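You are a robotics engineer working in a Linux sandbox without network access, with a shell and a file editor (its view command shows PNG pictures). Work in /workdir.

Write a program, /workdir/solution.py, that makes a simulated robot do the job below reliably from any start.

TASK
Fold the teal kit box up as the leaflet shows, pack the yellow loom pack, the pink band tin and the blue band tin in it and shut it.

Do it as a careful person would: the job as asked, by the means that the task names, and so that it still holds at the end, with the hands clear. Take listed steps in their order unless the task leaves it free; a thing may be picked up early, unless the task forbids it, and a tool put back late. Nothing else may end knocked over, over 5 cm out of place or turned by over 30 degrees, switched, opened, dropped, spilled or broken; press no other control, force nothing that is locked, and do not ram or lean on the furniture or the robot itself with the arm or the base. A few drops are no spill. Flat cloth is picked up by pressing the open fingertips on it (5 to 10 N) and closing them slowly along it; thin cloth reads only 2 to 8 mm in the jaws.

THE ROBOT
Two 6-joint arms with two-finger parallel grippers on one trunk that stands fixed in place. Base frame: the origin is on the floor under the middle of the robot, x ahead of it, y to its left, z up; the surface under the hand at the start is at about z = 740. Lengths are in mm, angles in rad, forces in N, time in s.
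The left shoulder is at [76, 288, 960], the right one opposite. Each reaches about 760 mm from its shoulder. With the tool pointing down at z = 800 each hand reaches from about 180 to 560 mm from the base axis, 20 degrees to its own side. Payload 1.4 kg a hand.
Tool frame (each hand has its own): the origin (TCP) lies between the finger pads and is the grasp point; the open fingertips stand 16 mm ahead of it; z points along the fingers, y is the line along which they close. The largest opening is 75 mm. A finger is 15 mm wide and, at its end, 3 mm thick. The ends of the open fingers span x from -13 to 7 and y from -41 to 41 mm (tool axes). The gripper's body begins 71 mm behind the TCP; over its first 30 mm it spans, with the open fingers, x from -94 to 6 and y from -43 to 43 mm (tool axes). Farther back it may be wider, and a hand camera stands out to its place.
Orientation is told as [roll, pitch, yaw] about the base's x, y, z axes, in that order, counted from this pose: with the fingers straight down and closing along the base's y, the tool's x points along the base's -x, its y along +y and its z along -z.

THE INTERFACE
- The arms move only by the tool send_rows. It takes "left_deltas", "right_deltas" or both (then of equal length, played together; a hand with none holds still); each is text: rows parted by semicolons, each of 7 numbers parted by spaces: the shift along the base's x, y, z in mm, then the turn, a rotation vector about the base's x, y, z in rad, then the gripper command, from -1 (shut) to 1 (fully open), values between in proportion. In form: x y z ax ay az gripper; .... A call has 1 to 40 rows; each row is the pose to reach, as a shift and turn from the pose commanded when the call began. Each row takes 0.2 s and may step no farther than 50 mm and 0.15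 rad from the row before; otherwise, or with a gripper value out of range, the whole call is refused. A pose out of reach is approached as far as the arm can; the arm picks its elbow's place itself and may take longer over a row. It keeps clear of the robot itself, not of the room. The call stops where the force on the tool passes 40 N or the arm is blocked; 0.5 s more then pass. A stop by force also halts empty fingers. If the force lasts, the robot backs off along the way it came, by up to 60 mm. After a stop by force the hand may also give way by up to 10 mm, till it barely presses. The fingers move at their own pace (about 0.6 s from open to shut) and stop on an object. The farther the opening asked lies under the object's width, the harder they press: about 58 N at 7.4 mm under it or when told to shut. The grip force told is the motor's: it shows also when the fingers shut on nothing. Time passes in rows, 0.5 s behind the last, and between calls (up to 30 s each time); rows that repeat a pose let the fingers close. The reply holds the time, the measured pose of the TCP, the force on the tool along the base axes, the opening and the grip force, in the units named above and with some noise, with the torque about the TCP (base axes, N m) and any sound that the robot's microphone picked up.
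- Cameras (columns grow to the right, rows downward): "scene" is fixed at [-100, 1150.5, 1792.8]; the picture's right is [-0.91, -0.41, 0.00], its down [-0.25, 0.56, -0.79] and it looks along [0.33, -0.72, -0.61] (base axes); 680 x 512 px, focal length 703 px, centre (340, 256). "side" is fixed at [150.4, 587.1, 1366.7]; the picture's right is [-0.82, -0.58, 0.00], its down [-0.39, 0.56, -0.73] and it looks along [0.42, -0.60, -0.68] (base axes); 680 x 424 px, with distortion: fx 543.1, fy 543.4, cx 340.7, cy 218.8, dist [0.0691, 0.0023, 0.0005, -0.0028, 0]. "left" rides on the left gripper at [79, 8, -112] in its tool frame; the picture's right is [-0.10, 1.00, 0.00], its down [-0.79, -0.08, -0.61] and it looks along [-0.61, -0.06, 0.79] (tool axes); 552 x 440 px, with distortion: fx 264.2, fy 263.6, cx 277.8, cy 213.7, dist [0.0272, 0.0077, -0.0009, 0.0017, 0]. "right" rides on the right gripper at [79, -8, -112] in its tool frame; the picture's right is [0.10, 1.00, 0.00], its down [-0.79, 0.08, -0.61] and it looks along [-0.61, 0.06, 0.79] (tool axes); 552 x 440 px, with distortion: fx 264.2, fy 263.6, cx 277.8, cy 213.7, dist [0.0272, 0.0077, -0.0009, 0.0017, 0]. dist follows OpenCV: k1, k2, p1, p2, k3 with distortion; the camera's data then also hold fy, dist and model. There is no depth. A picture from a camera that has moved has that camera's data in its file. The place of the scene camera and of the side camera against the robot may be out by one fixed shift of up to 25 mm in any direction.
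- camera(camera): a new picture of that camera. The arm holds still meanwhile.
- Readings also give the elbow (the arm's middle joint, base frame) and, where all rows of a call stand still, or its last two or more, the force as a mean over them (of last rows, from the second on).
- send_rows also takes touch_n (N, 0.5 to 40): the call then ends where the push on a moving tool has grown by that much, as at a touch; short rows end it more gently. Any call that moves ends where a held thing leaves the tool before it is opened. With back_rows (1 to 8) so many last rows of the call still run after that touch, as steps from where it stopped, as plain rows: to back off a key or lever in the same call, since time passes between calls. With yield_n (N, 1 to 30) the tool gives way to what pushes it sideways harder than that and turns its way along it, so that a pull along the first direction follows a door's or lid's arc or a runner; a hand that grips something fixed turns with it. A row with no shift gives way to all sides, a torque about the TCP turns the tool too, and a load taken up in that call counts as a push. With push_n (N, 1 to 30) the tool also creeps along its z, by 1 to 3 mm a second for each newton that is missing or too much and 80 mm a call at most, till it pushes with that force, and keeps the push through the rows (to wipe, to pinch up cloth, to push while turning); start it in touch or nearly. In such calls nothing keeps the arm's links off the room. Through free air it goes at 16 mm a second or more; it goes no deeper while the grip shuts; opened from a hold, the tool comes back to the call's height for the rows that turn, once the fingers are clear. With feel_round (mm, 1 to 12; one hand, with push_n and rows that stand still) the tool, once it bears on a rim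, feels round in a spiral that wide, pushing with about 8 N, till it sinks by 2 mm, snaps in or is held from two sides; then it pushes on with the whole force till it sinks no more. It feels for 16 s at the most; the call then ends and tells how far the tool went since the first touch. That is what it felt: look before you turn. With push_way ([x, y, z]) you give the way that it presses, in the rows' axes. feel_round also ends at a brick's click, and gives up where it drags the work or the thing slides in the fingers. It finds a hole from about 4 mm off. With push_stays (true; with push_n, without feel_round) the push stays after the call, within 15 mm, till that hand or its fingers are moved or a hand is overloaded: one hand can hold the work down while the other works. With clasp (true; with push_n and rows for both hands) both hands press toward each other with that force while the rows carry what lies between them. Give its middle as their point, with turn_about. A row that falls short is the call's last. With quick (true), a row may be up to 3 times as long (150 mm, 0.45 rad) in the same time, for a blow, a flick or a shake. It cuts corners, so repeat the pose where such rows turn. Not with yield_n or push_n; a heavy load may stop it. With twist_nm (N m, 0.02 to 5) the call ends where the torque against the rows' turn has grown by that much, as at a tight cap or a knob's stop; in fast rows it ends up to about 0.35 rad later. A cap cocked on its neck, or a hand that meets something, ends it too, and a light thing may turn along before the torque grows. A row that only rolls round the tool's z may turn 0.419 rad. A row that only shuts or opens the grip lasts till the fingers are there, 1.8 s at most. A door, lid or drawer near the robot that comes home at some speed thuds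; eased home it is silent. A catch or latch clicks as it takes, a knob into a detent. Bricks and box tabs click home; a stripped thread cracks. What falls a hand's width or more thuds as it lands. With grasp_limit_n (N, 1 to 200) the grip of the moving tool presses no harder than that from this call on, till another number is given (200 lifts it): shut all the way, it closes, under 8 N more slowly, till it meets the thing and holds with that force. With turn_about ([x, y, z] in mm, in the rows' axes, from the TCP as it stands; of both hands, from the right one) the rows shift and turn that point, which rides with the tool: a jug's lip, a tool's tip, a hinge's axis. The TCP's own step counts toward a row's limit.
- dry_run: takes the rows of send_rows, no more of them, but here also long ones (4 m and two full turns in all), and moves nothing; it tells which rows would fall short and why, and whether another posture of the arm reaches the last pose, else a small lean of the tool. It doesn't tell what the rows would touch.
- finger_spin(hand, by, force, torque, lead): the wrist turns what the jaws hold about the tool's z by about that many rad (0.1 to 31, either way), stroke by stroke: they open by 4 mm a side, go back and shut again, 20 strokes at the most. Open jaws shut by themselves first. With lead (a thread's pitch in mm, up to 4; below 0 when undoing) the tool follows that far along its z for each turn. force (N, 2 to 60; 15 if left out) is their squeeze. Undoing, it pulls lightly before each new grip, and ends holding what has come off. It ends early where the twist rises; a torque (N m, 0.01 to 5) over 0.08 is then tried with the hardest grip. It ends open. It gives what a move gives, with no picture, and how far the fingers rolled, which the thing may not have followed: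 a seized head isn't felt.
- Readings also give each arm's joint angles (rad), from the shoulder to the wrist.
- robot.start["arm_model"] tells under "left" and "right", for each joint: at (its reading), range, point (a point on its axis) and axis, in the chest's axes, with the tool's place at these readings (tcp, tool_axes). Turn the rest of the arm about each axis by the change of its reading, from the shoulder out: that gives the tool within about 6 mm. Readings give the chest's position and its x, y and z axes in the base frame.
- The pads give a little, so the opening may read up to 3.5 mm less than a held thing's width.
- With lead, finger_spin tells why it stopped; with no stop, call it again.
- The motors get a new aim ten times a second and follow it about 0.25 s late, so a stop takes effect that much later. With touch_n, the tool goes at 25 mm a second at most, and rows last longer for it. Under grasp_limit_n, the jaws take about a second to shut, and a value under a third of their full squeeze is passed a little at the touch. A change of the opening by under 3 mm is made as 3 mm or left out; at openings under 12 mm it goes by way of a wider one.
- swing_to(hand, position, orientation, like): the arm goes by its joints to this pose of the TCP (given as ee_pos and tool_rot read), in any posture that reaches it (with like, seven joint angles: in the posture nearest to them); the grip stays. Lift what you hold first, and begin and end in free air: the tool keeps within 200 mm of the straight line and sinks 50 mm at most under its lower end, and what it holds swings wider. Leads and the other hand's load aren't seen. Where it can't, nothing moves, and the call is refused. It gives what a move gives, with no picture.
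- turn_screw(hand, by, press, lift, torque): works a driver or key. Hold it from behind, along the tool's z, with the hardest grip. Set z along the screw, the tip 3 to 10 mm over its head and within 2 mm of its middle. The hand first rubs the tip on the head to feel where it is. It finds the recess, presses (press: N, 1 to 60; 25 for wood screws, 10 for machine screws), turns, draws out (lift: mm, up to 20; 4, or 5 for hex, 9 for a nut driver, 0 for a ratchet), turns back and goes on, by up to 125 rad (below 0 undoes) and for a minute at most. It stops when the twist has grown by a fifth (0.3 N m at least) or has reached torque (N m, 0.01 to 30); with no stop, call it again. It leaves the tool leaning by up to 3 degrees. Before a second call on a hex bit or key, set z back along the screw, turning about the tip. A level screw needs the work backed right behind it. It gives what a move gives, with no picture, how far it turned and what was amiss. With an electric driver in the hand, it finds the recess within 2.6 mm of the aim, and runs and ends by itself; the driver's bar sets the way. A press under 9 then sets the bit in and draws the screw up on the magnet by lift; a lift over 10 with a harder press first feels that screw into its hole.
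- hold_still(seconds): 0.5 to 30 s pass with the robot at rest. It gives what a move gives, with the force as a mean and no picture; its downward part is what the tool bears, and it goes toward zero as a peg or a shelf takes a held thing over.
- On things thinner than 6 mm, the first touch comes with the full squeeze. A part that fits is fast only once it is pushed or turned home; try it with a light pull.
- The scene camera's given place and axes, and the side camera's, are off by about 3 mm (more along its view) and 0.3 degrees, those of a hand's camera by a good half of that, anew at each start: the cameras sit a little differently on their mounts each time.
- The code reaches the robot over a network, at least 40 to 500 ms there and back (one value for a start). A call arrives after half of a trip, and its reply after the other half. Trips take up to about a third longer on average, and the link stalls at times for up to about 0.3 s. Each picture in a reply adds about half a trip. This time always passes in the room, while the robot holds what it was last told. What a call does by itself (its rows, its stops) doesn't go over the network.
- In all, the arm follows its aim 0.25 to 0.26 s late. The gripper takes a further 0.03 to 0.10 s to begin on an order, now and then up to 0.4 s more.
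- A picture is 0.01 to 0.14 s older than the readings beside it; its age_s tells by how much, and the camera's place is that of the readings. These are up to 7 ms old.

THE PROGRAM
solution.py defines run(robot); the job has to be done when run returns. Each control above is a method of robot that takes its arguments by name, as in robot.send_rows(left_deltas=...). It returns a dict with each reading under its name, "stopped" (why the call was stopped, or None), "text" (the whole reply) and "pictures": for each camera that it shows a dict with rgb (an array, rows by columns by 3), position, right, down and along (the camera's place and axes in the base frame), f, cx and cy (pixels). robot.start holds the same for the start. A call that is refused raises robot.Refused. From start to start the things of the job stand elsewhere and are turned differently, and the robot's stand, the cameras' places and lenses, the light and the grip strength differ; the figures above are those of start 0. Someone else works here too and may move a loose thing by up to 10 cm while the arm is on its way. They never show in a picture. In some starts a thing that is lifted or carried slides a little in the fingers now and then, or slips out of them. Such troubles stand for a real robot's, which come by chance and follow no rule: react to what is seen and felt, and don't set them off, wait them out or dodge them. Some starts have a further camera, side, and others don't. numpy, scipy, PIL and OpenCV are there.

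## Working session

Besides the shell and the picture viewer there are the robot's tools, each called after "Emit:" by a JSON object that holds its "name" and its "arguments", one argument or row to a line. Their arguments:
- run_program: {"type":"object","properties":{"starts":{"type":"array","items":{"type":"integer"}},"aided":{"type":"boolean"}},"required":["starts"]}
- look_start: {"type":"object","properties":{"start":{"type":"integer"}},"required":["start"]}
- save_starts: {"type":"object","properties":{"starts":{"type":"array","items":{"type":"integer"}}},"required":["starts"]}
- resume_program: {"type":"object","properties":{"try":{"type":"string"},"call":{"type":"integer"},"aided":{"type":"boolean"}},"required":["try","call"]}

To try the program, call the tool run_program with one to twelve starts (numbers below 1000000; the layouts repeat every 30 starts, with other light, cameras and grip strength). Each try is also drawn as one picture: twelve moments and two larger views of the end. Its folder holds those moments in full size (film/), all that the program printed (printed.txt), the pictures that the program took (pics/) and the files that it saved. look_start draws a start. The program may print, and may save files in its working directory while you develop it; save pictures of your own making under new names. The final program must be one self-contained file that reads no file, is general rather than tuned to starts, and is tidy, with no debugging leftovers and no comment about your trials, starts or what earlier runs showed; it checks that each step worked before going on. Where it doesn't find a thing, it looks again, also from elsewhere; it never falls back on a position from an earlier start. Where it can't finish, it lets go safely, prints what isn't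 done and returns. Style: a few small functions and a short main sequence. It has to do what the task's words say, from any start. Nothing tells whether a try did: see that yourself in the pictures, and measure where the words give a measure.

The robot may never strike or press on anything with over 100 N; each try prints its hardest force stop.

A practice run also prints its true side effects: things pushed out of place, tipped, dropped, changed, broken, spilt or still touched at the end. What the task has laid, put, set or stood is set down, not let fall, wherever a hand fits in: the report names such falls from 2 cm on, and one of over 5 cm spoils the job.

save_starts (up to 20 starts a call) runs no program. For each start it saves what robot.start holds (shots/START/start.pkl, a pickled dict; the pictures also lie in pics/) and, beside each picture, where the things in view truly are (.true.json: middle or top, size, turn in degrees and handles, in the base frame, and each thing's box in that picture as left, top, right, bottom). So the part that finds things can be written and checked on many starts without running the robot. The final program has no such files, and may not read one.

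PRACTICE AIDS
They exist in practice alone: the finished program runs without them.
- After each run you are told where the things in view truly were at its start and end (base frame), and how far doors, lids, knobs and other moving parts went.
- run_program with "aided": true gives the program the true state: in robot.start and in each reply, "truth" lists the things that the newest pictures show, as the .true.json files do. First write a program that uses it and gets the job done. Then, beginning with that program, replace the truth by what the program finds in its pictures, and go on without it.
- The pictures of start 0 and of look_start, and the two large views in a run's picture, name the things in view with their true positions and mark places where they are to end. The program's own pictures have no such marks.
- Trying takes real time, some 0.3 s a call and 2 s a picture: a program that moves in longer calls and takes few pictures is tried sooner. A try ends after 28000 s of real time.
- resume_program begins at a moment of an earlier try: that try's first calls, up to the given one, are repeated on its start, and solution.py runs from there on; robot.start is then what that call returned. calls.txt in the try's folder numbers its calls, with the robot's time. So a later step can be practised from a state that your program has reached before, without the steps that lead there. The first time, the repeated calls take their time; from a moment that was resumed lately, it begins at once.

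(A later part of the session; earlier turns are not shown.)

```bash
cd /workdir; cat dev/rig1.py; cat dev/boxm.py
```

```text
import numpy as np,pickle,os
from kin import *
from rig0 import interp,H
from util import camT,boxT
import flat
from scipy.optimize import least_squares
np.set_printoptions(precision=1,suppress=True,linewidth=200)
LOG=[]
KP=np.array([80,80,80,10,10,10.]);SG=np.array([.4,.6,.7,.06,.06,.05])
FR=np.array([.22,.35,.28,.065,.05,.05])
TIP=mk(np.eye(3),[0,0,16])
class Rig:
    """poses are fingertip poses in the box frame s.B"""
    def __init__(s,robot,state=None):
        s.robot=robot;s.r=robot.start;s.dz={h:0. for h in H};s.sg={h:np.zeros(6) for h in H};s.ql={};s.F={h:np.zeros(3) for h in H}
        if isinstance(state,tuple):
            import glob
            state=glob.glob(f'/workdir/runs/{state[0]:03d}*')[0]+f'/st{state[1]}.pkl'
        if state:
            s.__dict__.update(pickle.load(open(state,'rb')));return
        s.K={h:Kin(s.r['arm_model'][h]) for h in H};s.dq={h:np.zeros(6) for h in H}
        s.cmd={h:read(s.r,h) for h in H};s.g={h:1. for h in H};s.n=0;s.A={};s.off={h:np.zeros(3) for h in H};s.note(s.r['truth'])
        s.aim={h:s.now(h) for h in H}
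    def save(s,name):
        pickle.dump({k:v for k,v in s.__dict__.items() if k not in('robot','r')},open(f'{name}.pkl','wb'));print('SAVED',name,'call',s.n,os.getcwd())
    def auto(s): s.qq={h:s.q(h) for h in H};pickle.dump({k:v for k,v in s.__dict__.items() if k not in('robot','r')},open(f'st{s.n}.pkl','wb'))
    def note(s,tr):
        for t in tr:
            if 'now' in t:
                s.A[t['name'][13:]]=t['now']
                if not getattr(type(s.robot),'fake',0): s.__dict__.setdefault('S',{})[''.join(w[0] for w in t['name'][13:].split())]=t['now']
            if t['name']=='teal kit box': s.tb=t
        if not hasattr(s,'B'): s.B=boxT(s.tb);s.B[2,3]=740
    def rebase(s,B=None):
        if B is None: B=boxT(s.tb);B[2,3]=740
        for h in H: s.aim[h]=inv(B)@s.B@s.aim[h]
        s.B=B
    def q(s,h): return s.K[h].ik(read(s.r,h),np.array(s.r[h+'_joint angles'])[JI])[0]
    def now(s,h): return sh(0,0,-s.dz[h])@inv(s.B)@s.K[h].fk(s.q(h)+s.dq[h])@TIP
    def Jt(s,h,q):
        T,J=s.K[h].jac(q);return s.B[:3,:3].T@(J[:3]+np.cross(J[3:].T,T[:3,2]*16).T)/1000
    def force(s,h):
        q=s.q(h);e=s.K[h].ik(s.cmd[h],q)[0]-q-s.sg[h]*FR/KP
        return np.linalg.lstsq(s.Jt(h,q).T/SG[:,None],KP*e/SG,rcond=None)[0]
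    def play(s,paths,grips=None,forces=None,**o):
        n=max(len(p) for p in paths.values());P={};G={}
        for h,p in paths.items():
            q=s.q(h)+s.dq[h];P[h]=[]
            if not hasattr(s,'F'): s.F={h:np.zeros(3) for h in H}
            F=list((forces or {}).get(h,[s.F[h]]));F=(F+[F[-1]]*n)[:n];s.F[h]=np.array(F[-1],float)
            for T,f in zip((p+[p[-1]]*n)[:n],F):
                q,e=s.K[h].ik(s.B@sh(0,0,s.dz[h])@T@inv(TIP),q);s.sg[h]=np.clip(s.sg[h]+(q-s.ql.get(h,q))/.003,-1,1);s.ql[h]=q;m=s.K[h].margin(q-s.dq[h])
                if e>1 or m.min()<.01: raise RuntimeError(f'{h} unreachable {T[:3,3]} {np.degrees(q)} {e}')
                W=s.K[h].fk(q-s.dq[h]+(s.Jt(h,q).T@f+s.sg[h]*FR)/KP*(not getattr(type(s.robot),'fake',0)));W[:3,3]+=s.off[h];P[h].append(W)
            G[h]=(grips or {}).get(h,[s.g[h]]);G[h]=(list(G[h])+[G[h][-1]]*n)[:n];s.g[h]=G[h][-1];s.aim[h]=p[-1]
        if getattr(type(s.robot),'fake',0) and getattr(s,'S',None) is not None:
            import boxm;m={}
            for h,p in paths.items():
                for T,gg in zip(p,G[h]):
                    for k,d in boxm.near(T@inv(TIP),(gg+1)*37.5,1 if h=='left' else -1,s.S,getattr(s,'skip',()) or ()).items(): m[(h[0],)+k]=min(m.get((h[0],)+k,99),d)
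            if m: print(f'   @{s.n+1}',' '.join(f"{'/'.join(k)}:{d:.0f}" for k,d in m.items()))
        Q={h:[s.cmd[h]] for h in P};G2={h:[] for h in P}
        for i in range(n):
            k=max(len(interp(Q[h][-1],P[h][i],48,.145)) for h in P)
            for h in P:
                A=Q[h][-1];w=lg(P[h][i][:3,:3]@A[:3,:3].T);Q[h]+=[mk(rv(w*j/k)@A[:3,:3],A[:3,3]+(P[h][i][:3,3]-A[:3,3])*j/k) for j in range(1,k+1)];G2[h]+=[G[h][i]]*k
        P={h:Q[h][1:] for h in P};G=G2;n=len(G[h])
        for i in range(0,n,40):
            kw={}
            for h,p in P.items():
                p=p[i:i+40];C=s.cmd[h]
                kw[h+'_deltas']=';'.join(' '.join('%.4f'%v for v in[*(T[:3,3]-C[:3,3]),*lg(T[:3,:3]@C[:3,:3].T),g]) for T,g in zip(p,G[h][i:]))
                s.cmd[h]=p[-1]
            s.r=s.robot.send_rows(**kw,**o);s.n+=1
            for h in paths: LOG.append(dict(h=h,n=s.n,qc=s.K[h].ik(s.cmd[h],s.q(h))[0],q=s.q(h),F=s.r.get(h+'_mean force',s.r[h+'_wrist_force']),F1=s.r[h+'_wrist_force'],M=s.r[h+'_ft_torque'],stop=s.r['stopped']))
            odd=[l for l in s.r['text'].split('\n') if not l.startswith(('left_','right_','chest','clock','left joints','right joints'))]
            odd=[l for l in odd if not l.startswith('stops so far')]
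            if odd: print('   !',s.n,odd)
            if s.r['stopped'] or any('out of reach' in l for l in odd): s.robot.camera(camera='scene');raise SystemExit
            if s.r['stopped'] or any('out of reach' in l for l in odd):
                for h in paths: s.cmd[h]=read(s.r,h);s.aim[h]=s.now(h);s.off[h]=np.zeros(3);s.F[h]=np.zeros(3)
                break
        s.auto();return s.r
    def path(s,h,Ts,mm=25):
        out=[];A=s.aim[h]
        for T in Ts: out+=interp(A,T,mm,.1);A=T
        return out
    def go(s,h,*Ts,mm=25,hold=1,g=None,F=None,**o):
        if g is not None: s.g[h]=g
        if not hasattr(s,'F'): s.F={h:np.zeros(3) for h in H}
        p=s.path(h,Ts or [s.aim[h]],mm);F=s.F[h] if F is None else np.array(F,float)
        n=int(np.linalg.norm(F-s.F[h])/2.5)+1;p=p+[p[-1]]*max(0,n-len(p))
        return s.play({h:p+[p[-1]]*hold},forces={h:[s.F[h]+(F-s.F[h])*(k+1)/len(p) for k in range(len(p))]},**o)
    def shifted(s,h,d): T=s.aim[h].copy();T[:3,3]+=d;return T
    def land(s,h,z,F):
        T=s.aim[h].copy();T[2,3]=z;s.go(h,T,mm=6,F=[0,0,-2.5],hold=2);T=T.copy();T[2,3]=s.now(h)[2,3];s.go(h,T,F=F,hold=2)
    def settle(s,h,n=2,mask=(1,1,1)):
        for _ in range(n):
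            e=(s.aim[h][:3,3]-s.now(h)[:3,3])*mask
            if np.linalg.norm(e)<.7: break
            s.off[h]=s.off[h]+s.B[:3,:3]@e*.8;s.play({h:[s.aim[h]]*3})
    def say(s,h,msg=''):
        if getattr(type(s.robot),'fake',0): return
        N=s.now(h);print(f'[{s.n}]',msg,h,'aim',s.aim[h][:3,3],'at',N[:3,3],'F',s.force(h),*(('w',s.r[h+'_grip_width']) if s.r[h+'_grip_width']>.3 else ()))
    def snap(s,c):
        r=s.robot.camera(camera=c);s.n+=1;s.note(r['truth']);s.auto();return r['pictures'][c]
    def see(s,*cs):
        s.A={}
        for c in cs or('side',): s.snap(c)
        if getattr(type(s.robot),'fake',0): return
        T=inv(s.B)@boxT(s.tb)
        print(f'[{s.n}] box',T[:3,3],np.degrees(lg(T[:3,:3])),'tilt',s.tb['tilt'],' '.join(f"{''.join(w[0] for w in k.split())}={v:.0f}" for k,v in sorted(s.A.items()) if abs(v)>2))
    def calibrate(s,h,poses):
        obs=[];Bz=s.B@mk(np.eye(3),[0,0,.8])
        for T in poses:
            s.go(h,T,mm=35);p=s.snap(h)
            if p is None: continue
            M=inv(read(s.r,h))@camT(p)
            C,n,e=flat.fit_multi(p,inv(Bz)@s.K[h].fk(s.q(h)+s.dq[h])@M)
            if n>80: obs.append((s.q(h),Bz@C@inv(M)))
            def res(x): return np.r_[np.concatenate([np.r_[(A:=s.K[h].fk(q+x))[:3,3]-G[:3,3],200*lg(A[:3,:3]@G[:3,:3].T)] for q,G in obs]),x*20]
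            x=least_squares(res,s.dq[h]);s.dq[h]=x.x;print(h,n,np.degrees(x.x),np.abs(x.fun).max().round(1));s.aim[h]=s.now(h)
def P(x,y,z,yaw=0,pitch=0,roll=0):
    """yaw 0: camera toward the front wall; pitch>0: fingers point away from the camera side; roll>0: fingers point to the tool's left"""
    return ftool([x,y,z],yaw+90,-pitch,roll)
def sh(x=0,y=0,z=0): return mk(np.eye(3),[x,y,z])
import numpy as np,cv2
from kin import *
from scipy.spatial import ConvexHull
def mirror(p): return p+[(-x,y) for x,y in p[::-1]]
# name: parent, hinge point, outward way, outline
PAN={'floor':(None,(0,0),(0,1),mirror([(85.7,-51),(85.7,51)])),
 'fw':('floor',(0,-51),(0,-1),mirror([(83.3,-51),(83.3,-101.2),(10.5,-101.2),(7.5,-94),(0.1,-91)])),
 'bw':('floor',(0,51),(0,1),mirror([(83.3,51),(83.3,100),(77.2,101)])),
 'l':('bw',(0,101),(0,1),mirror([(77.2,101),(77.2,200.6)])),
 'tf':('l',(0,200.6),(0,1),mirror([(72,200.6),(72,228),(65.6,241.5),(52,245.8)]))}
for c,s in(('l',-1),('r',1)):
    m=lambda p,t=1:[(s*x,t*y) for x,y in p]
    ear=[(83.3,53),(129.8,57),(129.8,84),(105,98.3),(83.3,99.6)]
    PAN[c+'fe']=('fw',(s*83.3,-75),(s,0),m(ear,-1));PAN[c+'be']=('bw',(s*83.3,75),(s,0),m(ear))
    PAN[c+'lw']=('l',(s*77.2,150),(s,0),m([(77.2,103.5),(86,106),(96.4,113),(107.5,127),(118.5,146),(118.5,182),(77.2,196.5)]))
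    PAN[c+'ow']=('floor',(s*85.7,0),(s,0),m([(85.7,-52.6),(135.7,-52.6),(135.7,52.6),(85.7,52.6)]))
    PAN[c+'wt']=(c+'ow',(s*135.7,0),(s,0),m([(135.7,-48.8),(140.4,-48.6),(140.4,48.6),(135.7,48.8)]))
    PAN[c+'iw']=(c+'wt',(s*140.4,0),(s,0),m([(140.4,-48.6),(189,-45.7),(189,45.7),(140.4,48.6)]))
def frames(A):
    T={}
    for k,(p,h,n,_) in PAN.items():
        if p is None: T[k]=mk(np.eye(3),[0,0,.75]);continue
        R=rv(np.array([n[1],-n[0],0])*np.radians(A.get(k,0)));h=np.array([*h,0]);T[k]=T[p]@mk(R,h-R@h)
    return T
def _pts(o):
    o=np.array(o,float);E=[np.linspace(a,b,int(np.linalg.norm(b-a)/2.5)+2) for a,b in zip(o,np.roll(o,-1,0))]
    G=np.stack(np.meshgrid(*[np.arange(a+1,b,3) for a,b in zip(o.min(0),o.max(0))]),-1).reshape(-1,2)
    G=np.array([g for g in G if cv2.pointPolygonTest(o.astype(np.float32),tuple(g),False)>0]).reshape(-1,2);P=np.vstack(E+[G]);return np.c_[P,np.zeros(len(P)),np.ones(len(P))]
PTS={k:_pts(v[3]) for k,v in PAN.items()}
import body
_H={}
def hulls(w,side):
    k=(round(w),side)
    if k not in _H:
        p=body.hand(max(k[0],0),side);p['wrist']=body.cyl((-44,0,-150),(-44,0,-200),38);_H[k]={n:ConvexHull(v).equations for n,v in p.items()}
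    return _H[k]
def near(T,w,side,A,skip=(),lim=4):
    """T: TCP in the box frame"""
    out={};F=frames(A);Ti=inv(T)
    for k,P in PTS.items():
        if k in skip: continue
        Q=P@(Ti@F[k]).T
        if np.linalg.norm(Q[:,:3]-[0,0,-80],axis=1).min()>170: continue
        for n,E in hulls(w,side).items():
            d=(Q@E.T).max(1).min()-.75
            if d<lim: out[(k,n)]=d
    return out
```

```bash
cd /workdir; cat dev/steps.py
```

```text
from rig1 import *
HN={-1:'left',1:'right'}
def ry(a): return mk(rv([0,np.radians(a),0]),[0,0,0])
def park(s): return P(s*230,-20,170,s*30,10,s*15)
def lean(s,x,y,z,pitch=38,yaw=85): return P(x,y,z,s*yaw,pitch,0)
def grip(w): return w/37.5-1
def setup(g):
    g.play({HN[s]:g.path(HN[s],[P(s*260,0,190,s*20,0,0)],40) for s in HN})
    for s in HN:
        g.calibrate(HN[s],[P(s*40,40,130,0,10,0),P(s*90,20,100,s*60,25,0),P(s*60,-10,80,s*10,10,s*35)]);g.go(HN[s],park(s),mm=40)
def both(g,fn,mm=25,hold=1,F=None,**o):
    p={HN[s]:g.path(HN[s],fn(s) if isinstance(fn(s),list) else [fn(s)],mm) for s in HN};n=max(map(len,p.values()))
    p={h:[v[int(np.ceil((k+1)*len(v)/n))-1] for k in range(n)]+[v[-1]]*hold for h,v in p.items()}
    return g.play(p,forces=None if F is None else {h:[g.F[h]+(np.array(F)-g.F[h])*(k+1)/n for k in range(n)] for h in p},**o)
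def low(T,w=0): return -min((T[:3,:3]@[x,y,0])[2] for x in(-5,6) for y in(-3-w/2,3+w/2))
def touch(g,h,z=1.5):
    if getattr(type(g.robot),'fake',0): return
    T=g.aim[h].copy();T[2,3]=z+low(T)-3;g.go(h,T,mm=4,F=[0,0,-3],hold=2);e=g.now(h)[2,3]-z-low(T);g.dz[h]+=e;T=T.copy();T[2,3]+=3;g.aim[h]=T;print(h,'dz',g.dz[h].round(1))
def drag(g,B):
    D=inv(g.B)@B;g.g={h:-1 for h in H};R=lambda s:(D@lean(s,0,0,0,25,60))[:3,:3]
    at=lambda s,z,M=np.eye(4):mk(R(s),(M@[s*110,0,z+1.5+low(mk(R(s),0)),1])[:3])
    both(g,lambda s:at(s,40),35);both(g,lambda s:at(s,8))
    for h in H: touch(g,h)
    both(g,lambda s:at(s,0),4,0,[0,0,-4])
    e={s:(g.now(HN[s])[:3,3]-at(s,0)[:3,3])*[1,1,0] for s in HN}
    for s in HN: v=at(s,0,D)[:3,3]-at(s,0)[:3,3];g.F[HN[s]]=g.F[HN[s]]+v/np.linalg.norm(v)*1.2
    both(g,lambda s:sh(*e[s])@at(s,0,D),10)
    for s in HN: g.say(HN[s],'drag')
    both(g,lambda s:sh(0,0,8)@g.now(HN[s]),4,0,[0,0,0]);both(g,lambda s:[sh(0,0,60)@g.aim[HN[s]],D@park(s)],35);g.see('scene')
    g.rebase(B if getattr(type(g.robot),'fake',0) else None)
def hold(g,s,x,y,**k):
    h=HN[s];z=1.5+low(lean(s,0,0,0,**k));g.go(h,lean(s,x,y,90,**k),g=-1,mm=35);g.go(h,lean(s,x,y,z+6,**k));g.say(h)
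    g.go(h,lean(s,x,y,z,**k),F=[0,0,-3],mm=4,hold=1);g.go(h,F=[0,0,-14]);g.say(h,'hold')
def unhold(g,s):
    h=HN[s];g.go(h,F=[0,0,0],hold=0);g.go(h,g.shifted(h,[0,0,90]),park(s),mm=35)
def edge(g,h,p,n,w=75):
    """p(u,z): pose with the pad u outside the edge and z over the table; n: outward way"""
    F=lambda f,z:np.r_[-f*np.array(n,float),z]
    g.go(h,p(8,70),g=grip(w),mm=35)
    for k in range(2):
        g.go(h,p(6,8),F=[0,0,0])
        if k==0: g.say(h)
        g.land(h,p(0,-1)[2,3],[0,0,-1.5]);z=g.aim[h][2,3]-p(0,0)[2,3]
        g.go(h,p(0,z),F=F(4,-1.5),mm=3,hold=1);g.say(h,f'edge z{z:.1f}');g.go(h,F=F(4,0),hold=0)
        if k==0: g.go(h,p(-.5,z+8),F=F(4,.3),mm=5,hold=0);g.go(h,p(11,z+8),F=[0,0,0],hold=0)
    g.go(h,p(-.5,z+9),F=F(4,.3),mm=6,hold=0)
    return z
def rx(a): return mk(rv([np.radians(a),0,0]),[0,0,0])
def back(g,s=-1,pitch=10,top=170,psi=55):
    h=HN[s];R=P(0,0,0,0,pitch,s*3);p=lambda u,z:sh(s*(118.5+u),160,z+6*np.sin(np.radians(pitch)))@R@sh(0,s*37.5)
    z=edge(g,h,p,(s,0))
    g.go(h,*[p(41*np.cos(a)-41,z+41*np.sin(a)) for a in(.5,.8,1.05)],F=[-s,0,0],mm=8);g.see(h)
    g.go(h,p(-5,20),F=[0,0,0],mm=8);G=P(s*77.2,160,12,0,pitch,0);g.go(h,G);g.go(h,g=-1,hold=3);g.say(h,'wing');g.see(h)
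    def at(th):
        ps=psi*np.sin(min(th,170)/170*np.pi/2);t=np.radians(th);return sh(0,51+50*np.cos(t),.75+50*np.sin(t))@rx(ps)@sh(0,-101,-.75)@G
    g.go(h,*[at(t) for t in range(15,91,15)],mm=10);g.say(h,'up');g.see('scene')
    g.go(h,*[at(t) for t in np.linspace(105,top,6)],mm=10);g.say(h,'over');g.see('scene',h)
    end=lambda th,ps:sh(0,51+50*np.cos(np.radians(th)),.75+50*np.sin(np.radians(th)))@rx(ps)@sh(0,-101,-.75)@G
    g.go(h,*[end(th,ps) for th,ps in zip(np.linspace(top,92,6),np.linspace(psi,40,6))],mm=10);g.go(h,g=0,hold=2);g.go(h,g.aim[h]@sh(0,0,-60));g.see('scene',h)
def front(g,s=-1):
    h=HN[s];x=s*50;R=P(0,0,0,s*90,10,-s*3);p=lambda u,z:sh(x,-101.2-u,z+1)@R@sh(0,-s*37.5)
    z=edge(g,h,p,(0,-1))
    g.go(h,*[p(50*np.cos(a)-50,z+50*np.sin(a)) for a in(.5,.8,1.05)],p(-48,42),F=[0,.5,0],mm=8);g.see(h)
    g.go(h,p(-20,35),p(5,30),F=[0,0,0],mm=8);g.go(h,g.shifted(h,[0,0,35]))
    c=lambda y,z:P(x,y,z,s*90,20,0);g.go(h,c(-110,70),g=-1);g.go(h,c(-105,22));g.see(h)
    A=[c(-80,28),c(-60,34),c(-42,34),c(-28,26),c(-20,14)]
    g.go(h,*A,mm=8);g.go(h,c(-19,5),F=[0,0,-4],hold=1);g.say(h,'flat');g.see('scene',h)
    g.go(h,A[-1],F=[0,0,0],hold=0);g.go(h,*A[-2:0:-1],c(-70,36),mm=10);g.go(h,c(-75,90));g.see(h,'scene')
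def ear(g,s,t):
    h=HN[s];p=lambda x,y,z=18:lean(s,s*x,t*y,z)
    g.go(h,p(135,72,90),g=-1,mm=35);g.go(h,p(118,70));g.settle(h)
    A=[p(83.3+30*np.cos(a)+8*np.sin(a),51-30*np.sin(a)+5*np.cos(a)) for a in np.radians([0,30,60,90,120,150,180])]
    g.go(h,*A,mm=10);g.say(h,'ear');g.see(h,'scene')
    g.go(h,*A[-2:2:-1],p(108,25),mm=10);g.see(h);g.go(h,p(125,25,90))

def rz(a): return mk(rv([0,0,np.radians(a)]),[0,0,0])
def keys(g,h,K,mm=12,hold=1,**o):
    """K: list of (pose, width or None, force or None)"""
    Ts=[];W=[];F=[];A=g.aim[h];w=(g.g[h]+1)*37.5;f=g.F[h]
    for k in K:
        T,w2,f2=(list(k)+[None,None])[:3] if isinstance(k,tuple) else (k,None,None)
        w2=w if w2 is None else w2;f2=f if f2 is None else np.array(f2,float)
        n=max(len(interp(A,T,mm,.1)),int(abs(w2-w)/13)+1,int(np.linalg.norm(f2-f)/2.6)+1);d=lg(T[:3,:3]@A[:3,:3].T)
        for j in range(1,n+1):
            Ts.append(mk(rv(d*j/n)@A[:3,:3],A[:3,3]+(T[:3,3]-A[:3,3])*j/n));W.append(grip(w+(w2-w)*j/n));F.append(f+(f2-f)*j/n)
        A,w,f=T,w2,f2
    return g.play({h:Ts+[Ts[-1]]*hold},grips={h:W},forces={h:F},**o)
def Wb(th): return sh(0,51,.75)@rx(th)
def Wf(th): return sh(0,-51,.75)@rx(-th)
def Eb(s,th,ph): return Wb(th)@sh(s*83.3)@ry(-s*ph)
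def Ef(s,th,ph): return Wf(th)@sh(s*83.3)@ry(-s*ph)
O=[0,0,0]
def lift_edge(g,h,s,x,y,L,w=55,pitch=8,f=3.5,top=80,N=2):
    """friction lift of a flap whose edge is at s*x, hinge L further in"""
    R=P(0,0,0,0,pitch,s*3);z0=low(R);p=lambda u,z,w=w:sh(s*(x+u),y,z+z0)@R@sh(0,s*w/2);F=lambda f,z:[-s*f,0,z]
    keys(g,h,[(p(9,50),w,O)],30,0);keys(g,h,[p(8,8)],12,0)
    for i in range(N):
        g.play({h:[p(7,4),p(7,0),p(7,-2),p(7,-2)]},forces={h:[F(0,0),F(0,-1),F(0,-1.5)]});z=g.now(h)[2,3]-p(0,0)[2,3]
        g.play({h:[p(4,z),p(0,z),p(0,z),p(0,z),p(0,z),p(-1,z+10)]},forces={h:[F(1,-1),F(2,-1),F(2.5,-1),F(2.5,-1),F(f,-.5),F(f,0)]})
        if i<N-1: keys(g,h,[(p(10,z+10),None,O)],6,0)
    print('table z',round(z,1))
    keys(g,h,[(p(L*np.cos(a)-L,z+L*np.sin(a)),None,F(f*np.cos(a)**3,0)) for a in np.radians(np.arange(25,top+1,14))],12)
    return p,z
def lift_edge(g,h,name,s,x,y,L,w=55,pitch=8,f=3.2):
    R=P(0,0,0,0,pitch,s*3);z0=low(R);p=lambda u,z,w=w:sh(s*(x+u),y,z+z0)@R@sh(0,s*w/2);F=lambda f,z:[-s*f,0,z]
    arc=lambda z,dz:p(np.sqrt(L*L-dz*dz)-L,z+dz);fake=getattr(type(g.robot),'fake',0)
    keys(g,h,[(p(10,50),w,O)],30,0);a=0;out=[]
    for i in range(5):
        g.play({h:[p(10,12),p(8,4),p(7,0),p(7,-2),p(7,-2)]},forces={h:[F(0,0),F(0,0),F(0,-1),F(0,-1.5)]});z=g.now(h)[2,3]-p(0,0)[2,3]
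        g.play({h:[p(4,z),p(0,z),p(0,z),p(0,z),p(0,z),arc(z,8),arc(z,15),arc(z,21)]},forces={h:[F(1,-1),F(2,-1),F(2.5,-1),F(2.5,-1),F(f,-.5),F(f,0)]})
        if a>5 or fake and i: break
        g.snap(h);out.append(g.A.get(name))
        keys(g,h,[(p(10,z+21),None,O)],6,0);g.snap(h);a=g.A.get(name) or 0;out.append(a)
    keys(g,h,[arc(z,27),(arc(z,32),None,F(2,0)),(p(-L+12,z+34),None,O),(p(-L+5,z+30),None,O)],7,0);g.snap(h)
    print(name,round(z,1),out,g.A.get(name))
    return p,z
def hold(g,s,x,y,pitch=45,yaw=80,f=12,roll=0):
    h=HN[s];c=lambda z:sh(x,y,z)@rx(roll)@lean(s,0,0,0,pitch,yaw);z=1.5+low(c(0))
    keys(g,h,[(c(95),0,O)],35,0);keys(g,h,[c(z+10)],20,0);keys(g,h,[(c(z),None,[0,0,-3])],4,1);keys(g,h,[(c(z),None,[0,0,-f])]);g.say(h,'hold')
def unhold(g,s):
    h=HN[s];keys(g,h,[(g.aim[h],None,O),g.shifted(h,[0,0,85]),lean(s,s*200,-20,130,25,50)],30,0)
def front(g,s=-1):
    h=HN[s];c=lambda y,z,r:sh(s*45,y,z)@rx(r)@lean(s,0,0,0,15,85)
    keys(g,h,[(c(-115,80,10),0,O)],30,0);keys(g,h,[c(-112,10,15)],20);g.see(h)
    keys(g,h,[c(-100,9,15),c(-90,19,15),c(-77,28,15),c(-55,32,10),c(-35,29,5),c(-24,20,0),c(-19,9,0),(c(-18,5,0),None,[0,0,-3])],8);g.say(h,'flat');g.see('scene')
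    keys(g,h,[(c(-20,14,0),None,O),c(-30,26,0),c(-45,32,5),c(-68,33,10),c(-75,80,10)],10);g.see(h,'scene')
def ear(g,s,t):
    h=HN[s];p=lambda x,y,z=16:sh(s*x,t*y,z)@rx(12)@lean(s,0,0,0,38,80)
    keys(g,h,[(p(160,75,75),0,O)],30,0);keys(g,h,[p(118,72)],20);g.see(h)
    A=[p(83.3+30*np.cos(a)+6*np.sin(a),53-30*np.sin(a)+5*np.cos(a)) for a in np.radians([0,30,60,90,120,145,165])]
    keys(g,h,A,10);g.say(h,'ear');g.see(h,'scene')
    keys(g,h,A[-2:2:-1]+[p(112,25),p(150,25,50)],10);g.see(h)
def front(g,s=-1,w=36):
    h=HN[s];c=lambda y,z,r:sh(s*40,y,z)@rx(r)@lean(s,0,0,0,20,90)@sh(0,-s*w/2)
    keys(g,h,[(c(-112,70,15),w,O)],30,0);keys(g,h,[c(-108,6,18)],20);g.see(h)
    keys(g,h,[c(-97,6,18),c(-91,14,18),c(-80,22,18),c(-68,26,18)],6);g.say(h);g.see(h)
    keys(g,h,[c(-50,29,15),c(-35,28,10),c(-24,20,6),c(-18,10,5),(c(-17,5,5),None,[0,0,-4])],8);g.say(h,'flat');g.see('scene',h)
    keys(g,h,[(c(-20,14,5),None,O),c(-30,26,5),c(-45,32,5),c(-68,33,8),c(-70,80,8)],10);g.see(h,'scene')
def ear(g,s,t,th=90):
    h=HN[s];k=np.cos(np.radians(th))
    p=lambda x,y,r,z=16,pt=48:sh(s*x,t*(y+z*k),z)@rx(t*r)@lean(s,0,0,0,pt,72)
    keys(g,h,[(p(170,75+20*k,-5,70),0,O)],30,0);keys(g,h,[p(118,75+20*k,-5)],20);g.see(h)
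    A=[p(118,55,0),p(116,36,8),p(105,24,12),p(86,20,14),p(68,22,16),p(55,30,16),p(50,39,16)]
    keys(g,h,A,10);g.say(h,'ear');g.see(h,'scene')
    keys(g,h,A[-2:2:-1]+[p(112,22,12),p(150,22,10,50)],10);g.see(h)
def front(g,s=-1,w=36):
    h=HN[s];c=lambda y,z,r:sh(s*30,y,z)@rx(r)@lean(s,0,0,0,20,90)@sh(0,-s*w/2)
    keys(g,h,[(c(-112,70,15),w,O)],30,0);keys(g,h,[c(-108,6,18)],20)
    e=lambda t,o=14:c(-51-50*np.cos(np.radians(t))+o*.3,50*np.sin(np.radians(t))-o*.95,18)
    keys(g,h,[(e(24),None,[0,1,0]),(e(35),None,[0,1.5,0]),e(48)],6);g.say(h);g.see(h)
    keys(g,h,[e(60),e(72)],6);g.say(h);g.see(h)
    keys(g,h,[(c(-51,33,12),None,[0,1,0])],6);g.say(h);g.see(h)
    keys(g,h,[(c(-34,29,10),None,[0,1.5,-1])],6);g.say(h);g.see(h)
    keys(g,h,[c(-24,20,6),c(-18,10,5),(c(-17,5,5),None,[0,.5,-4])],8);g.say(h,'flat');g.see('scene',h)
    keys(g,h,[(c(-20,14,5),None,O),c(-30,26,5),c(-45,32,5),c(-68,33,8),c(-70,80,8)],10);g.see(h,'scene')
def stroke(g,h,p,n,f=3.0):
    """land outside the edge, push; returns the felt edge place (u,z)"""
    F=lambda f,z:np.r_[-f*np.array(n,float),z]
    g.play({h:[p(12,12),p(9,4),p(8,0),p(8,-2),p(8,-2)]},forces={h:[F(0,0),F(0,0),F(0,-1),F(0,-1.5)]});z=g.now(h)[2,3]-p(0,0)[2,3]
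    g.play({h:[p(4,z),p(0,z),p(-3,z),p(-3,z),p(-3,z)]},forces={h:[F(1,-1.5),F(2,-1.5),F(f,-1.5)]})
    d=g.now(h)[:3,3]-p(0,0)[:3,3];return d[:2]@n,d[2]
def flap(g,s,y=22,w=55,pitch=15):
    h=HN[s];R=P(0,0,0,0,pitch,s*3);z0=low(R);p=lambda u,z:sh(s*(189+u),y,z+z0)@R@sh(0,s*w/2);F=lambda f,z:[-s*f,0,z];nm=h+' outer wall'
    keys(g,h,[(p(12,70),w,O)],30,0);fake=getattr(type(g.robot),'fake',0)
    for i in range(3):
        u,z=stroke(g,h,p,(s,0));print('edge',round(u,1),round(z,1))
        if i==2 or i and (fake or a>2): break
        keys(g,h,[(p(u,z),None,F(3,0)),(p(u-.5,z+8),None,F(2.5,0)),(p(u-1,z+16),None,F(1.5,0)),(p(u-3,z+24),None,F(1,0))],8,0);g.see(h)
        keys(g,h,[(p(12,z+24),None,O)],6,0);g.see(h);a=g.A.get(nm,0)*2+g.A.get(h+' wall top',0)+g.A.get(h+' inner wall',0)
    e=lambda a,b,o=3:p(52*np.cos(np.radians(a))+51*np.cos(np.radians(a+b))-103,52*np.sin(np.radians(a))+51*np.sin(np.radians(a+b))-o)
    keys(g,h,[(p(u,z),None,F(2.5,0)),(e(5,7),None,F(1.5,0)),e(10,14),e(20,28),(e(30,42),None,F(1,0))],9);g.say(h);g.see(h)
    keys(g,h,[e(40,52),(e(42,50,22),None,O),p(-100,64),p(-116,62)],9);g.say(h);g.see(h,'scene')
    keys(g,h,[p(-70,66),p(-40,80),p(-35,115)],12);g.see(h,'scene')
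def roll(g,s,w=40,pitch=25):
    h=HN[s];I=lambda x,z,r,w=w:sh(s*x,0,z)@ry(s*r)@P(0,0,0,0,pitch,0)@sh(0,-s*w/2)
    keys(g,h,[(I(185,125,20),w,O),I(180,64,28)],25);g.see(h)
    keys(g,h,[I(120,64,28),I(70,63,28)],12);g.say(h);g.see(h,'scene')
    keys(g,h,[I(50,58,28)],8);g.say(h);g.see(h)
    keys(g,h,[I(48,45,22),I(49,32,14)],8);g.say(h);g.see(h,'scene')
    keys(g,h,[(I(58,20,6,30),30),(I(70,14,0,19),19)],6);g.say(h);g.see(h)
    keys(g,h,[(I(83.5,14,0,0),0)],6,hold=3);g.say(h);g.see(h,'scene')
    keys(g,h,[(g.aim[h],25),g.shifted(h,[0,0,80])],15);g.see(h,'scene')
def flap(g,s,y=22,w=55,pitch=15):
    h=HN[s];R=P(0,0,0,0,pitch,s*3);z0=low(R);p=lambda u,z:sh(s*(189+u),y,z+z0)@R@sh(0,s*w/2);F=lambda f,z:[-s*f,0,z];nm=h+' outer wall'
    keys(g,h,[(p(12,70),w,O)],30,0);fake=getattr(type(g.robot),'fake',0)
    for i in range(4):
        u,z=stroke(g,h,p,(s,0));print('edge',round(u,1),round(z,1))
        e=lambda a,b,o=0:p(u+52*np.cos(np.radians(a))+51*np.cos(np.radians(a+b))-103,z+52*np.sin(np.radians(a))+51*np.sin(np.radians(a+b))-o)
        keys(g,h,[(p(u,z),None,F(3,0)),(e(3,3),None,F(2.7,0)),(e(6,7),None,F(2,0)),(e(9,12),None,F(1.5,0)),(e(15,22,2),None,F(1.2,0))],8,0);g.see(h)
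        if fake or g.A.get(nm,0)>5: break
        keys(g,h,[(p(12,z+40),None,O)],10,0)
    keys(g,h,[e(22,32,4),(e(30,42,6),None,F(1,0))],9);g.say(h);g.see(h)
    keys(g,h,[e(40,52,8),(e(42,50,22),None,O),p(-100,64),p(-116,62)],9);g.say(h);g.see(h,'scene')
    keys(g,h,[p(-70,66),p(-40,80),p(-35,115)],12);g.see(h,'scene')
def chain(a,b,r):
    e=lambda t:np.array([np.cos(np.radians(t)),np.sin(np.radians(t))]);return np.array([85.7,.75])+50*e(a)+4.7*e(a+b/2)+r*e(a+b)
def roll(g,s,w=40,pitch=25):
    h=HN[s];I=lambda x,z,r,w=w:sh(s*x,0,z)@ry(s*r)@P(0,0,0,0,pitch,0)@sh(0,-s*w/2)
    keys(g,h,[(I(215,80,25),0,O)],25,0);J=lambda x,z,r:I(x,z,r,0)
    keys(g,h,[J(205,9,35),J(182,9,35)],20);g.see(h)
    E=lambda a,b:chain(a,b,48.6)+[8,-20]
    keys(g,h,[J(*E(15,28),35),J(*E(25,38),33),J(*E(40,50),30)],10);g.say(h);g.see(h)
    keys(g,h,[(I(*chain(52,58,30)+[3,0],28,20),20),(I(*chain(62,68,30)+[2,1],28),w),I(*chain(75,90,30)+[0,2],28)],10);g.say(h);g.see(h,'scene')
    keys(g,h,[I(52,56,28)],8);g.say(h);g.see(h)
    keys(g,h,[I(50,45,22),I(51,32,14)],8);g.say(h);g.see(h,'scene')
    keys(g,h,[(I(58,20,6,30),30),(I(70,14,0,19),19)],6);g.say(h);g.see(h)
    keys(g,h,[(I(83.5,14,0,0),0)],6,hold=3);g.say(h);g.see(h,'scene')
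    keys(g,h,[(g.aim[h],25),g.shifted(h,[0,0,80])],15);g.see(h,'scene')
def roll(g,s,w=44,pitch=25):
    h=HN[s];I=lambda x,z,r,w=w:sh(s*x,0,z)@ry(s*r)@P(0,0,0,0,pitch,0)@sh(0,-s*w/2)
    J=lambda x,z,r,w=60:I(x,z,r,-w)
    keys(g,h,[(J(205,60,30),60,O)],25,0)
    keys(g,h,[J(195,9,40),J(170,9,40)],20);g.see(h)
    c=lambda a,b:chain(a,b,24)
    keys(g,h,[J(160,24,40),J(*c(25,35),38),J(*c(40,50),35)],10);g.say(h);g.see(h)
    keys(g,h,[J(*c(50,65),33),J(*c(55,88),30),J(*c(53,110),25)],10);g.say(h);g.see(h)
    keys(g,h,[(I(*c(53,112),20,0),0),(I(*c(53,112),15),w)],10);g.say(h);g.see(h,'scene')
    keys(g,h,[I(*c(66,110),28),I(*c(78,115),28)],10);g.say(h);g.see(h,'scene')
    keys(g,h,[I(54,42,22),I(54,32,14)],8);g.say(h);g.see(h,'scene')
    keys(g,h,[(I(60,22,6,30),30),(I(70,16,0,19),19)],6);g.say(h);g.see(h)
    keys(g,h,[(I(83.5,14,0,0),0)],6,hold=3);g.say(h);g.see(h,'scene')
    keys(g,h,[(g.aim[h],25),g.shifted(h,[0,0,80])],15);g.see(h,'scene')
def raise_side(g,s,pitch=25):
    h=HN[s];J=lambda x,z,r,w=50:sh(s*x,0,z)@ry(s*r)@P(0,0,0,0,pitch,0)@sh(0,s*w/2)
    keys(g,h,[(J(205,60,30),50,O)],25,0)
    keys(g,h,[J(195,9,40),J(170,9,40)],20)
    c=lambda a,b,w=0:J(*chain(a,b,24),90-a-b,w)
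    keys(g,h,[J(160,24,40),c(22,32,50),(c(28,32),0)],10,2);g.say(h);g.see(h)
    keys(g,h,[c(50,30),c(75,25),c(95,12)],12);g.say(h);g.see(h,'scene')
    keys(g,h,[c(70,35),c(55,50)],12);g.say(h);g.see(h)
    keys(g,h,[c(50,40),(c(50,30),30),c(50,30)@sh(0,0,-40)],12);g.see(h)
def roll(g,s,w=34,pitch=25):
    h=HN[s];I=lambda x,z,r,w=w:sh(s*x,0,z)@ry(s*r)@P(0,0,0,0,pitch,0)@sh(0,-s*w/2)
    c=lambda a,b:chain(a,b,27)
    keys(g,h,[(I(165,110,20),w,O),I(160,64,28)],20);g.see(h)
    keys(g,h,[I(130,64,28),I(*c(60,55),28),I(*c(72,80),28)],10);g.say(h);g.see(h)
    keys(g,h,[I(*c(84,100),28)],10);g.say(h);g.see(h,'scene')
    keys(g,h,[I(57,42,22),I(57,32,14)],8);g.say(h);g.see(h,'scene')
    keys(g,h,[(I(62,22,6,28),28),(I(70,16,0,19),19)],6);g.say(h);g.see(h)
    keys(g,h,[(I(83.5,14,0,0),0)],6,hold=3);g.say(h);g.see(h,'scene')
    keys(g,h,[(g.aim[h],25),g.shifted(h,[0,0,80])],15);g.see(h,'scene')
def curl(g,s,pitch=25):
    h=HN[s];J=lambda x,z,r,w=60:sh(s*x,0,z)@ry(s*r)@P(0,0,0,0,pitch,0)@sh(0,s*w/2)
    keys(g,h,[(J(205,60,30),60,O)],25,0)
    keys(g,h,[J(195,9,40),J(170,9,40)],20,0)
    c=lambda a,b:chain(a,b,24)
    keys(g,h,[J(160,24,40),J(*c(25,35),38),J(*c(33,65),35),J(*c(28,100),33)],10);g.say(h);g.see(h)
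    keys(g,h,[J(*c(18,130),30),J(*c(14,155),30)],10);g.say(h);g.see(h)
    keys(g,h,[J(*c(18,130),30),J(*c(22,100),33),J(*c(22,70),35),J(165,45,35,75)],10);g.see(h)
def roll(g,s,pitch=25):
    h=HN[s];J=lambda x,z,r,w=75:(sh(s*x,0,z)@ry(s*r)@P(0,0,0,0,pitch,0)@sh(0,s*w/2),w)
    c=lambda a,r=38:(86.5+r*np.cos(np.radians(a))+2*np.sin(np.radians(a)),r*np.sin(np.radians(a))-2*np.cos(np.radians(a)))
    keys(g,h,[J(160,45,40),J(150,8,45),J(130,8,45)],12);g.say(h);g.see(h)
    keys(g,h,[J(*c(35),45),J(*c(55),42),J(*c(75),38),J(*c(92),35)],10);g.say(h);g.see(h,'scene')
    keys(g,h,[J(*c(92),35,42),J(*c(92,32),20,40)],8);g.say(h);g.see(h)
    keys(g,h,[J(*c(92,28),8,36),J(*c(92,22),2,28)],8);g.say(h);g.see(h)
    keys(g,h,[J(*c(92,16),0,16)],6);g.say(h);g.see(h)
    keys(g,h,[J(83.5,14,0,0)],6,hold=3);g.say(h);g.see(h,'scene')
    keys(g,h,[(g.aim[h],25),g.shifted(h,[0,0,80])],15);g.see(h,'scene')
def curl(g,s,pitch=25):
    h=HN[s];J=lambda x,z,r,w=60:sh(s*x,0,z)@ry(s*r)@P(0,0,0,0,pitch,0)@sh(0,s*w/2);F=lambda f,z:[-s*f,0,z]
    keys(g,h,[(J(205,60,30),60,O),J(195,9,40),J(170,9,40)],20,0)
    c=lambda a,b:chain(a,b,24)
    keys(g,h,[J(160,24,40),(J(*c(25,35),38),None,F(.7,0)),J(*c(33,65),35),(J(*c(28,100),33),None,F(1.2,-.3)),(J(*c(15,130),30),None,F(1,-1.5)),(J(*c(8,160),25),None,F(0,-3.5))],10);g.say(h);g.see(h)
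    keys(g,h,[(J(*c(15,130),30),None,O),J(*c(18,100),33),J(*c(18,70),35),J(165,45,35,75)],10,0);g.see(h)
def roll(g,s,pitch=25):
    h=HN[s];J=lambda x,z,r,w=75,f=0,fz=0:(sh(s*x,0,z)@ry(s*r)@P(0,0,0,0,pitch,0)@sh(0,s*w/2),w,[-s*f,0,fz])
    c=lambda a,r=38:(86.5+r*np.cos(np.radians(a))+2*np.sin(np.radians(a)),r*np.sin(np.radians(a))-2*np.cos(np.radians(a)))
    keys(g,h,[J(160,45,40),J(150,6,45),J(133,5,45),J(*c(25,42),45,75,.7,.7),J(*c(50),45,75,1.2,.7),J(*c(75),45,75,1.7),J(*c(92),45,75,2)],10);g.say(h);g.see(h,'scene')
    keys(g,h,[J(*c(92),45,42,2),J(*c(92,34),25,40,2,-1)],8);g.say(h);g.see(h)
    keys(g,h,[J(*c(92,28),10,36,1.5,-2),J(*c(92,24),2,28,1,-2)],8);g.say(h);g.see(h)
    keys(g,h,[J(*c(92,18),0,16,0,-2)],6);g.say(h);g.see(h)
    keys(g,h,[J(83.5,14,0,0,0,-2)],6,hold=3);g.say(h);g.see(h,'scene')
    keys(g,h,[(g.aim[h],g.r[h+'_grip_width']+18,O),g.aim[h],g.shifted(h,[0,0,80])],15);g.see(h,'scene')
def front(g,s=-1,w=36,x=-10):
    h=HN[s];c=lambda y,z,r:sh(x,y,z)@rx(r)@lean(s,0,0,0,20,90)@sh(0,-s*w/2)
    keys(g,h,[(c(-112,70,15),w,O)],30,0);keys(g,h,[c(-108,6,18)],20,0)
    e=lambda t,o=13:c(-51-50*np.cos(np.radians(t))+o*.3,50*np.sin(np.radians(t))-o*.95,18)
    a=lambda t,r,l:c(-51-r*np.cos(np.radians(t)),r*np.sin(np.radians(t))+1,l)
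    keys(g,h,[(e(24),None,[0,1,0]),(e(35),None,[0,1.5,0]),e(48),e(60),e(72),(a(90,38,15),None,[0,2,0])],7);g.say(h);g.see(h)
    keys(g,h,[(a(110,38,12),None,[0,2.5,-1]),(a(130,38,8),None,[0,2.5,-2.5])],7);g.say(h);g.see(h)
    keys(g,h,[(a(145,38,8),None,[0,2.5,-6])],7);g.say(h);g.see(h)
    keys(g,h,[(a(154,38,8),None,[0,2.5,-10])],7);g.say(h);g.see(h)
    keys(g,h,[(a(140,38,8),None,[0,1,-2]),(a(120,38,8),None,O),a(100,38,10),a(75,38,15),c(-66,80,15)],10);g.see(h,'scene')
def ear(g,s,t,th=90):
    h=HN[s];k=np.cos(np.radians(th))
    p=lambda x,y,r,z=16,pt=48:sh(s*x,t*(y+z*k),z)@rx(t*r)@lean(s,0,0,0,pt,72)
    keys(g,h,[(p(170,95,-5,70),0,O)],30,0);keys(g,h,[p(112,90,-5)],20);g.see(h)
    A=[p(118,55,0),p(116,36,8),p(105,24,12),p(86,20,14),p(70,22,16),p(62,26,16)]
    keys(g,h,A,10);g.say(h,'ear');g.see(h)
    keys(g,h,A[-2:2:-1]+[p(112,22,12),p(150,22,10,50)],10);g.see(h)
def hold2(g,s,x,y,w=60,pitch=40,f=20):
    h=HN[s];c=lambda z:sh(x,y,z)@lean(s,0,0,0,pitch,90);z=1.5+low(c(0))
    keys(g,h,[(c(95),w,O),c(z+10)],25,0);keys(g,h,[(c(z),None,[0,0,-3]),(c(z),None,[0,0,-f])],4);g.say(h,'hold')
def slide(g,s,D):
    h=HN[s];keys(g,h,[(g.aim[h],None,[0,0,-8]),(D@g.aim[h],None,[0,-2,-8])],12,2);g.say(h,'slide');g.see('scene');g.rebase(g.B@D if getattr(type(g.robot),'fake',0) else None);keys(g,h,[(g.aim[h],None,[0,0,-20])])
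def unhold(g,s):
    h=HN[s];keys(g,h,[(g.aim[h],None,O),g.shifted(h,[0,0,85])],30,0)
def will(g,skip='',**a):
    g.skip=skip.split()
    if getattr(type(g.robot),'fake',0): g.__dict__.setdefault('S',{}).update(a)
def hold2(g,s,x,y,w=60,pitch=40,f=20,roll=0):
    h=HN[s];c=lambda z:sh(x,y,z)@rx(roll)@lean(s,0,0,0,pitch,90);z=1.5+low(c(0));will(g,'floor row riw rwt low liw lwt')
    keys(g,h,[(c(z+60)@sh(0,0,-40),w,O),c(z+10)],25,0);keys(g,h,[(c(z),None,[0,0,-3]),(c(z),None,[0,0,-f])],4);g.say(h,'hold')
def unhold(g,s):
    h=HN[s];will(g,'floor row riw rwt low liw lwt');keys(g,h,[(g.aim[h],None,O),g.shifted(h,[0,0,60])@sh(0,0,-40)],30,0)
def ear(g,s,t,phi=125):
    h=HN[s];n='lr'[s>0]+'fb'[t>0]+'e';will(g,n)
    p=lambda x,y,r,z=16,pt=45,yaw=72:sh(s*x,t*y,z)@rx(t*r)@lean(s,0,0,0,pt,yaw)
    keys(g,h,[(p(170,95,-5,60),0,O),p(118,92,-5)],25,0);g.see(h)
    A=[p(118,55,0),p(116,36,8),p(105,24,12),p(86,20,14),p(72,22,16),p(64,26,16)]
    keys(g,h,A,10);g.say(h,'ear');g.see(h)
    keys(g,h,A[-2:2:-1]+[p(112,22,12),p(150,22,10,50)],10);g.see(h);will(g,**{n:65})
def up(s,x,y,z,lean=20,yaw=90,roll=0): return sh(x,y,z)@rx(roll)@P(0,0,0,-s*yaw,-lean,0)
def hold2(g,s,x,y,w=60,pitch=25,f=20,roll=0):
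    h=HN[s];c=lambda z:up(s,x,y,z,pitch,90,roll);z=1.5+low(c(0));will(g,'floor row riw rwt low liw lwt')
    keys(g,h,[(c(z+60)@sh(0,0,-30),w,O),c(z+10)],25,0);keys(g,h,[(c(z),None,[0,0,-3]),(c(z),None,[0,0,-f])],4);g.say(h,'hold')
def ear(g,s,t,phi=125):
    h=HN[s];n='lr'[s>0]+'fb'[t>0]+'e';will(g,n)
    p=lambda x,y,r,z=16:up(s,s*x,t*y,z,25,90,t*r+6)
    keys(g,h,[(p(170,95,-5,60),0,O),p(110,92,-5)],25,0);g.see(h)
    A=[p(114,55,0),p(112,36,5),p(102,24,8),p(86,20,8),p(70,22,8),p(60,28,8),p(55,33,8)]
    keys(g,h,A,10);g.say(h,'ear');g.see(h)
    keys(g,h,A[-2:2:-1]+[p(112,18,8),p(150,15,5,50)],10);g.see(h);will(g,**{n:75})
def Q(x,y,z,yaw=0,lx=0,ly=0):
    """yaw 0: camera toward the front wall, yaw>0: toward +x; the hand's body leans toward +x by lx and +y by ly"""
    return mk(rv(np.radians([-ly,lx,0]))@P(0,0,0,yaw)[:3,:3],[x,y,z])
def hold2(g,s,x,y,w,yaw,lx,ly=0,f=20):
    h=HN[s];c=lambda z:Q(x,y,z,s*yaw,s*lx,ly);z=1.5+low(c(0),w);will(g,'floor row riw rwt low liw lwt')
    keys(g,h,[(c(z+60)@sh(0,0,-30),w,O),c(z+10)],25,0);keys(g,h,[(c(z),None,[0,0,-3]),(c(z),None,[0,0,-f])],4);g.say(h,'hold')
def ear(g,s,t,phi=125):
    h=HN[s];n='lr'[s>0]+'fb'[t>0]+'e';will(g,n)
    p=lambda x,y,r,z=16:Q(s*x,t*y,z,-s*80,s*25,-t*r-6)
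    keys(g,h,[(p(170,95,-5,60),0,O),p(110,92,-5)],25,0);g.see(h)
    A=[p(114,55,0),p(112,36,5),p(102,24,8),p(86,20,8),p(70,22,8),p(60,28,8),p(55,33,8)]
    keys(g,h,A,10);g.say(h,'ear');g.see(h)
    keys(g,h,A[-2:2:-1]+[p(112,18,8),p(150,15,5,50)],10);g.see(h);will(g,**{n:75})
def ear(g,s,t,phi=125):
    h=HN[s];n='lr'[s>0]+'fb'[t>0]+'e';will(g,n)
    p=lambda x,y,r,z=16:Q(s*x,t*y,z,-s*80,s*27,(r-6) if t<0 else -8-r*2.2)
    keys(g,h,[(p(170,95,-5,60),0,O),p(110,92,-5)],25,0);g.see(h)
    A=[p(114,55,0),p(112,36,5),p(102,24,8),p(86,20,8),p(70,22,8),p(60,28,8),p(55,33,8)]
    keys(g,h,A,10);g.say(h,'ear');g.see(h)
    keys(g,h,A[-2:2:-1]+[p(112,18,8),p(150,15,5,50)],10);g.see(h);will(g,**{n:75})
def ear(g,s,t,phi=125):
    h=HN[s];n='lr'[s>0]+'fb'[t>0]+'e';will(g,n)
    p=lambda x,y,r,z=16:Q(s*x,t*y,z,-s*80,s*30,-r)
    keys(g,h,[(p(170,95,0,60),0,O),p(116,95,-8)],25,0);g.see(h)
    A=[p(118,55,-8),p(116,36,0),p(104,22,10),p(86,18,14),p(70,22,16),p(61,28,18)]
    keys(g,h,A[:3],10);g.say(h,'ear');g.see(h)
    keys(g,h,A[3:],10);g.say(h,'ear');g.see(h)
    keys(g,h,A[-2:2:-1]+[p(112,18,8),p(150,15,5,50)],10);g.see(h);will(g,**{n:70})
```

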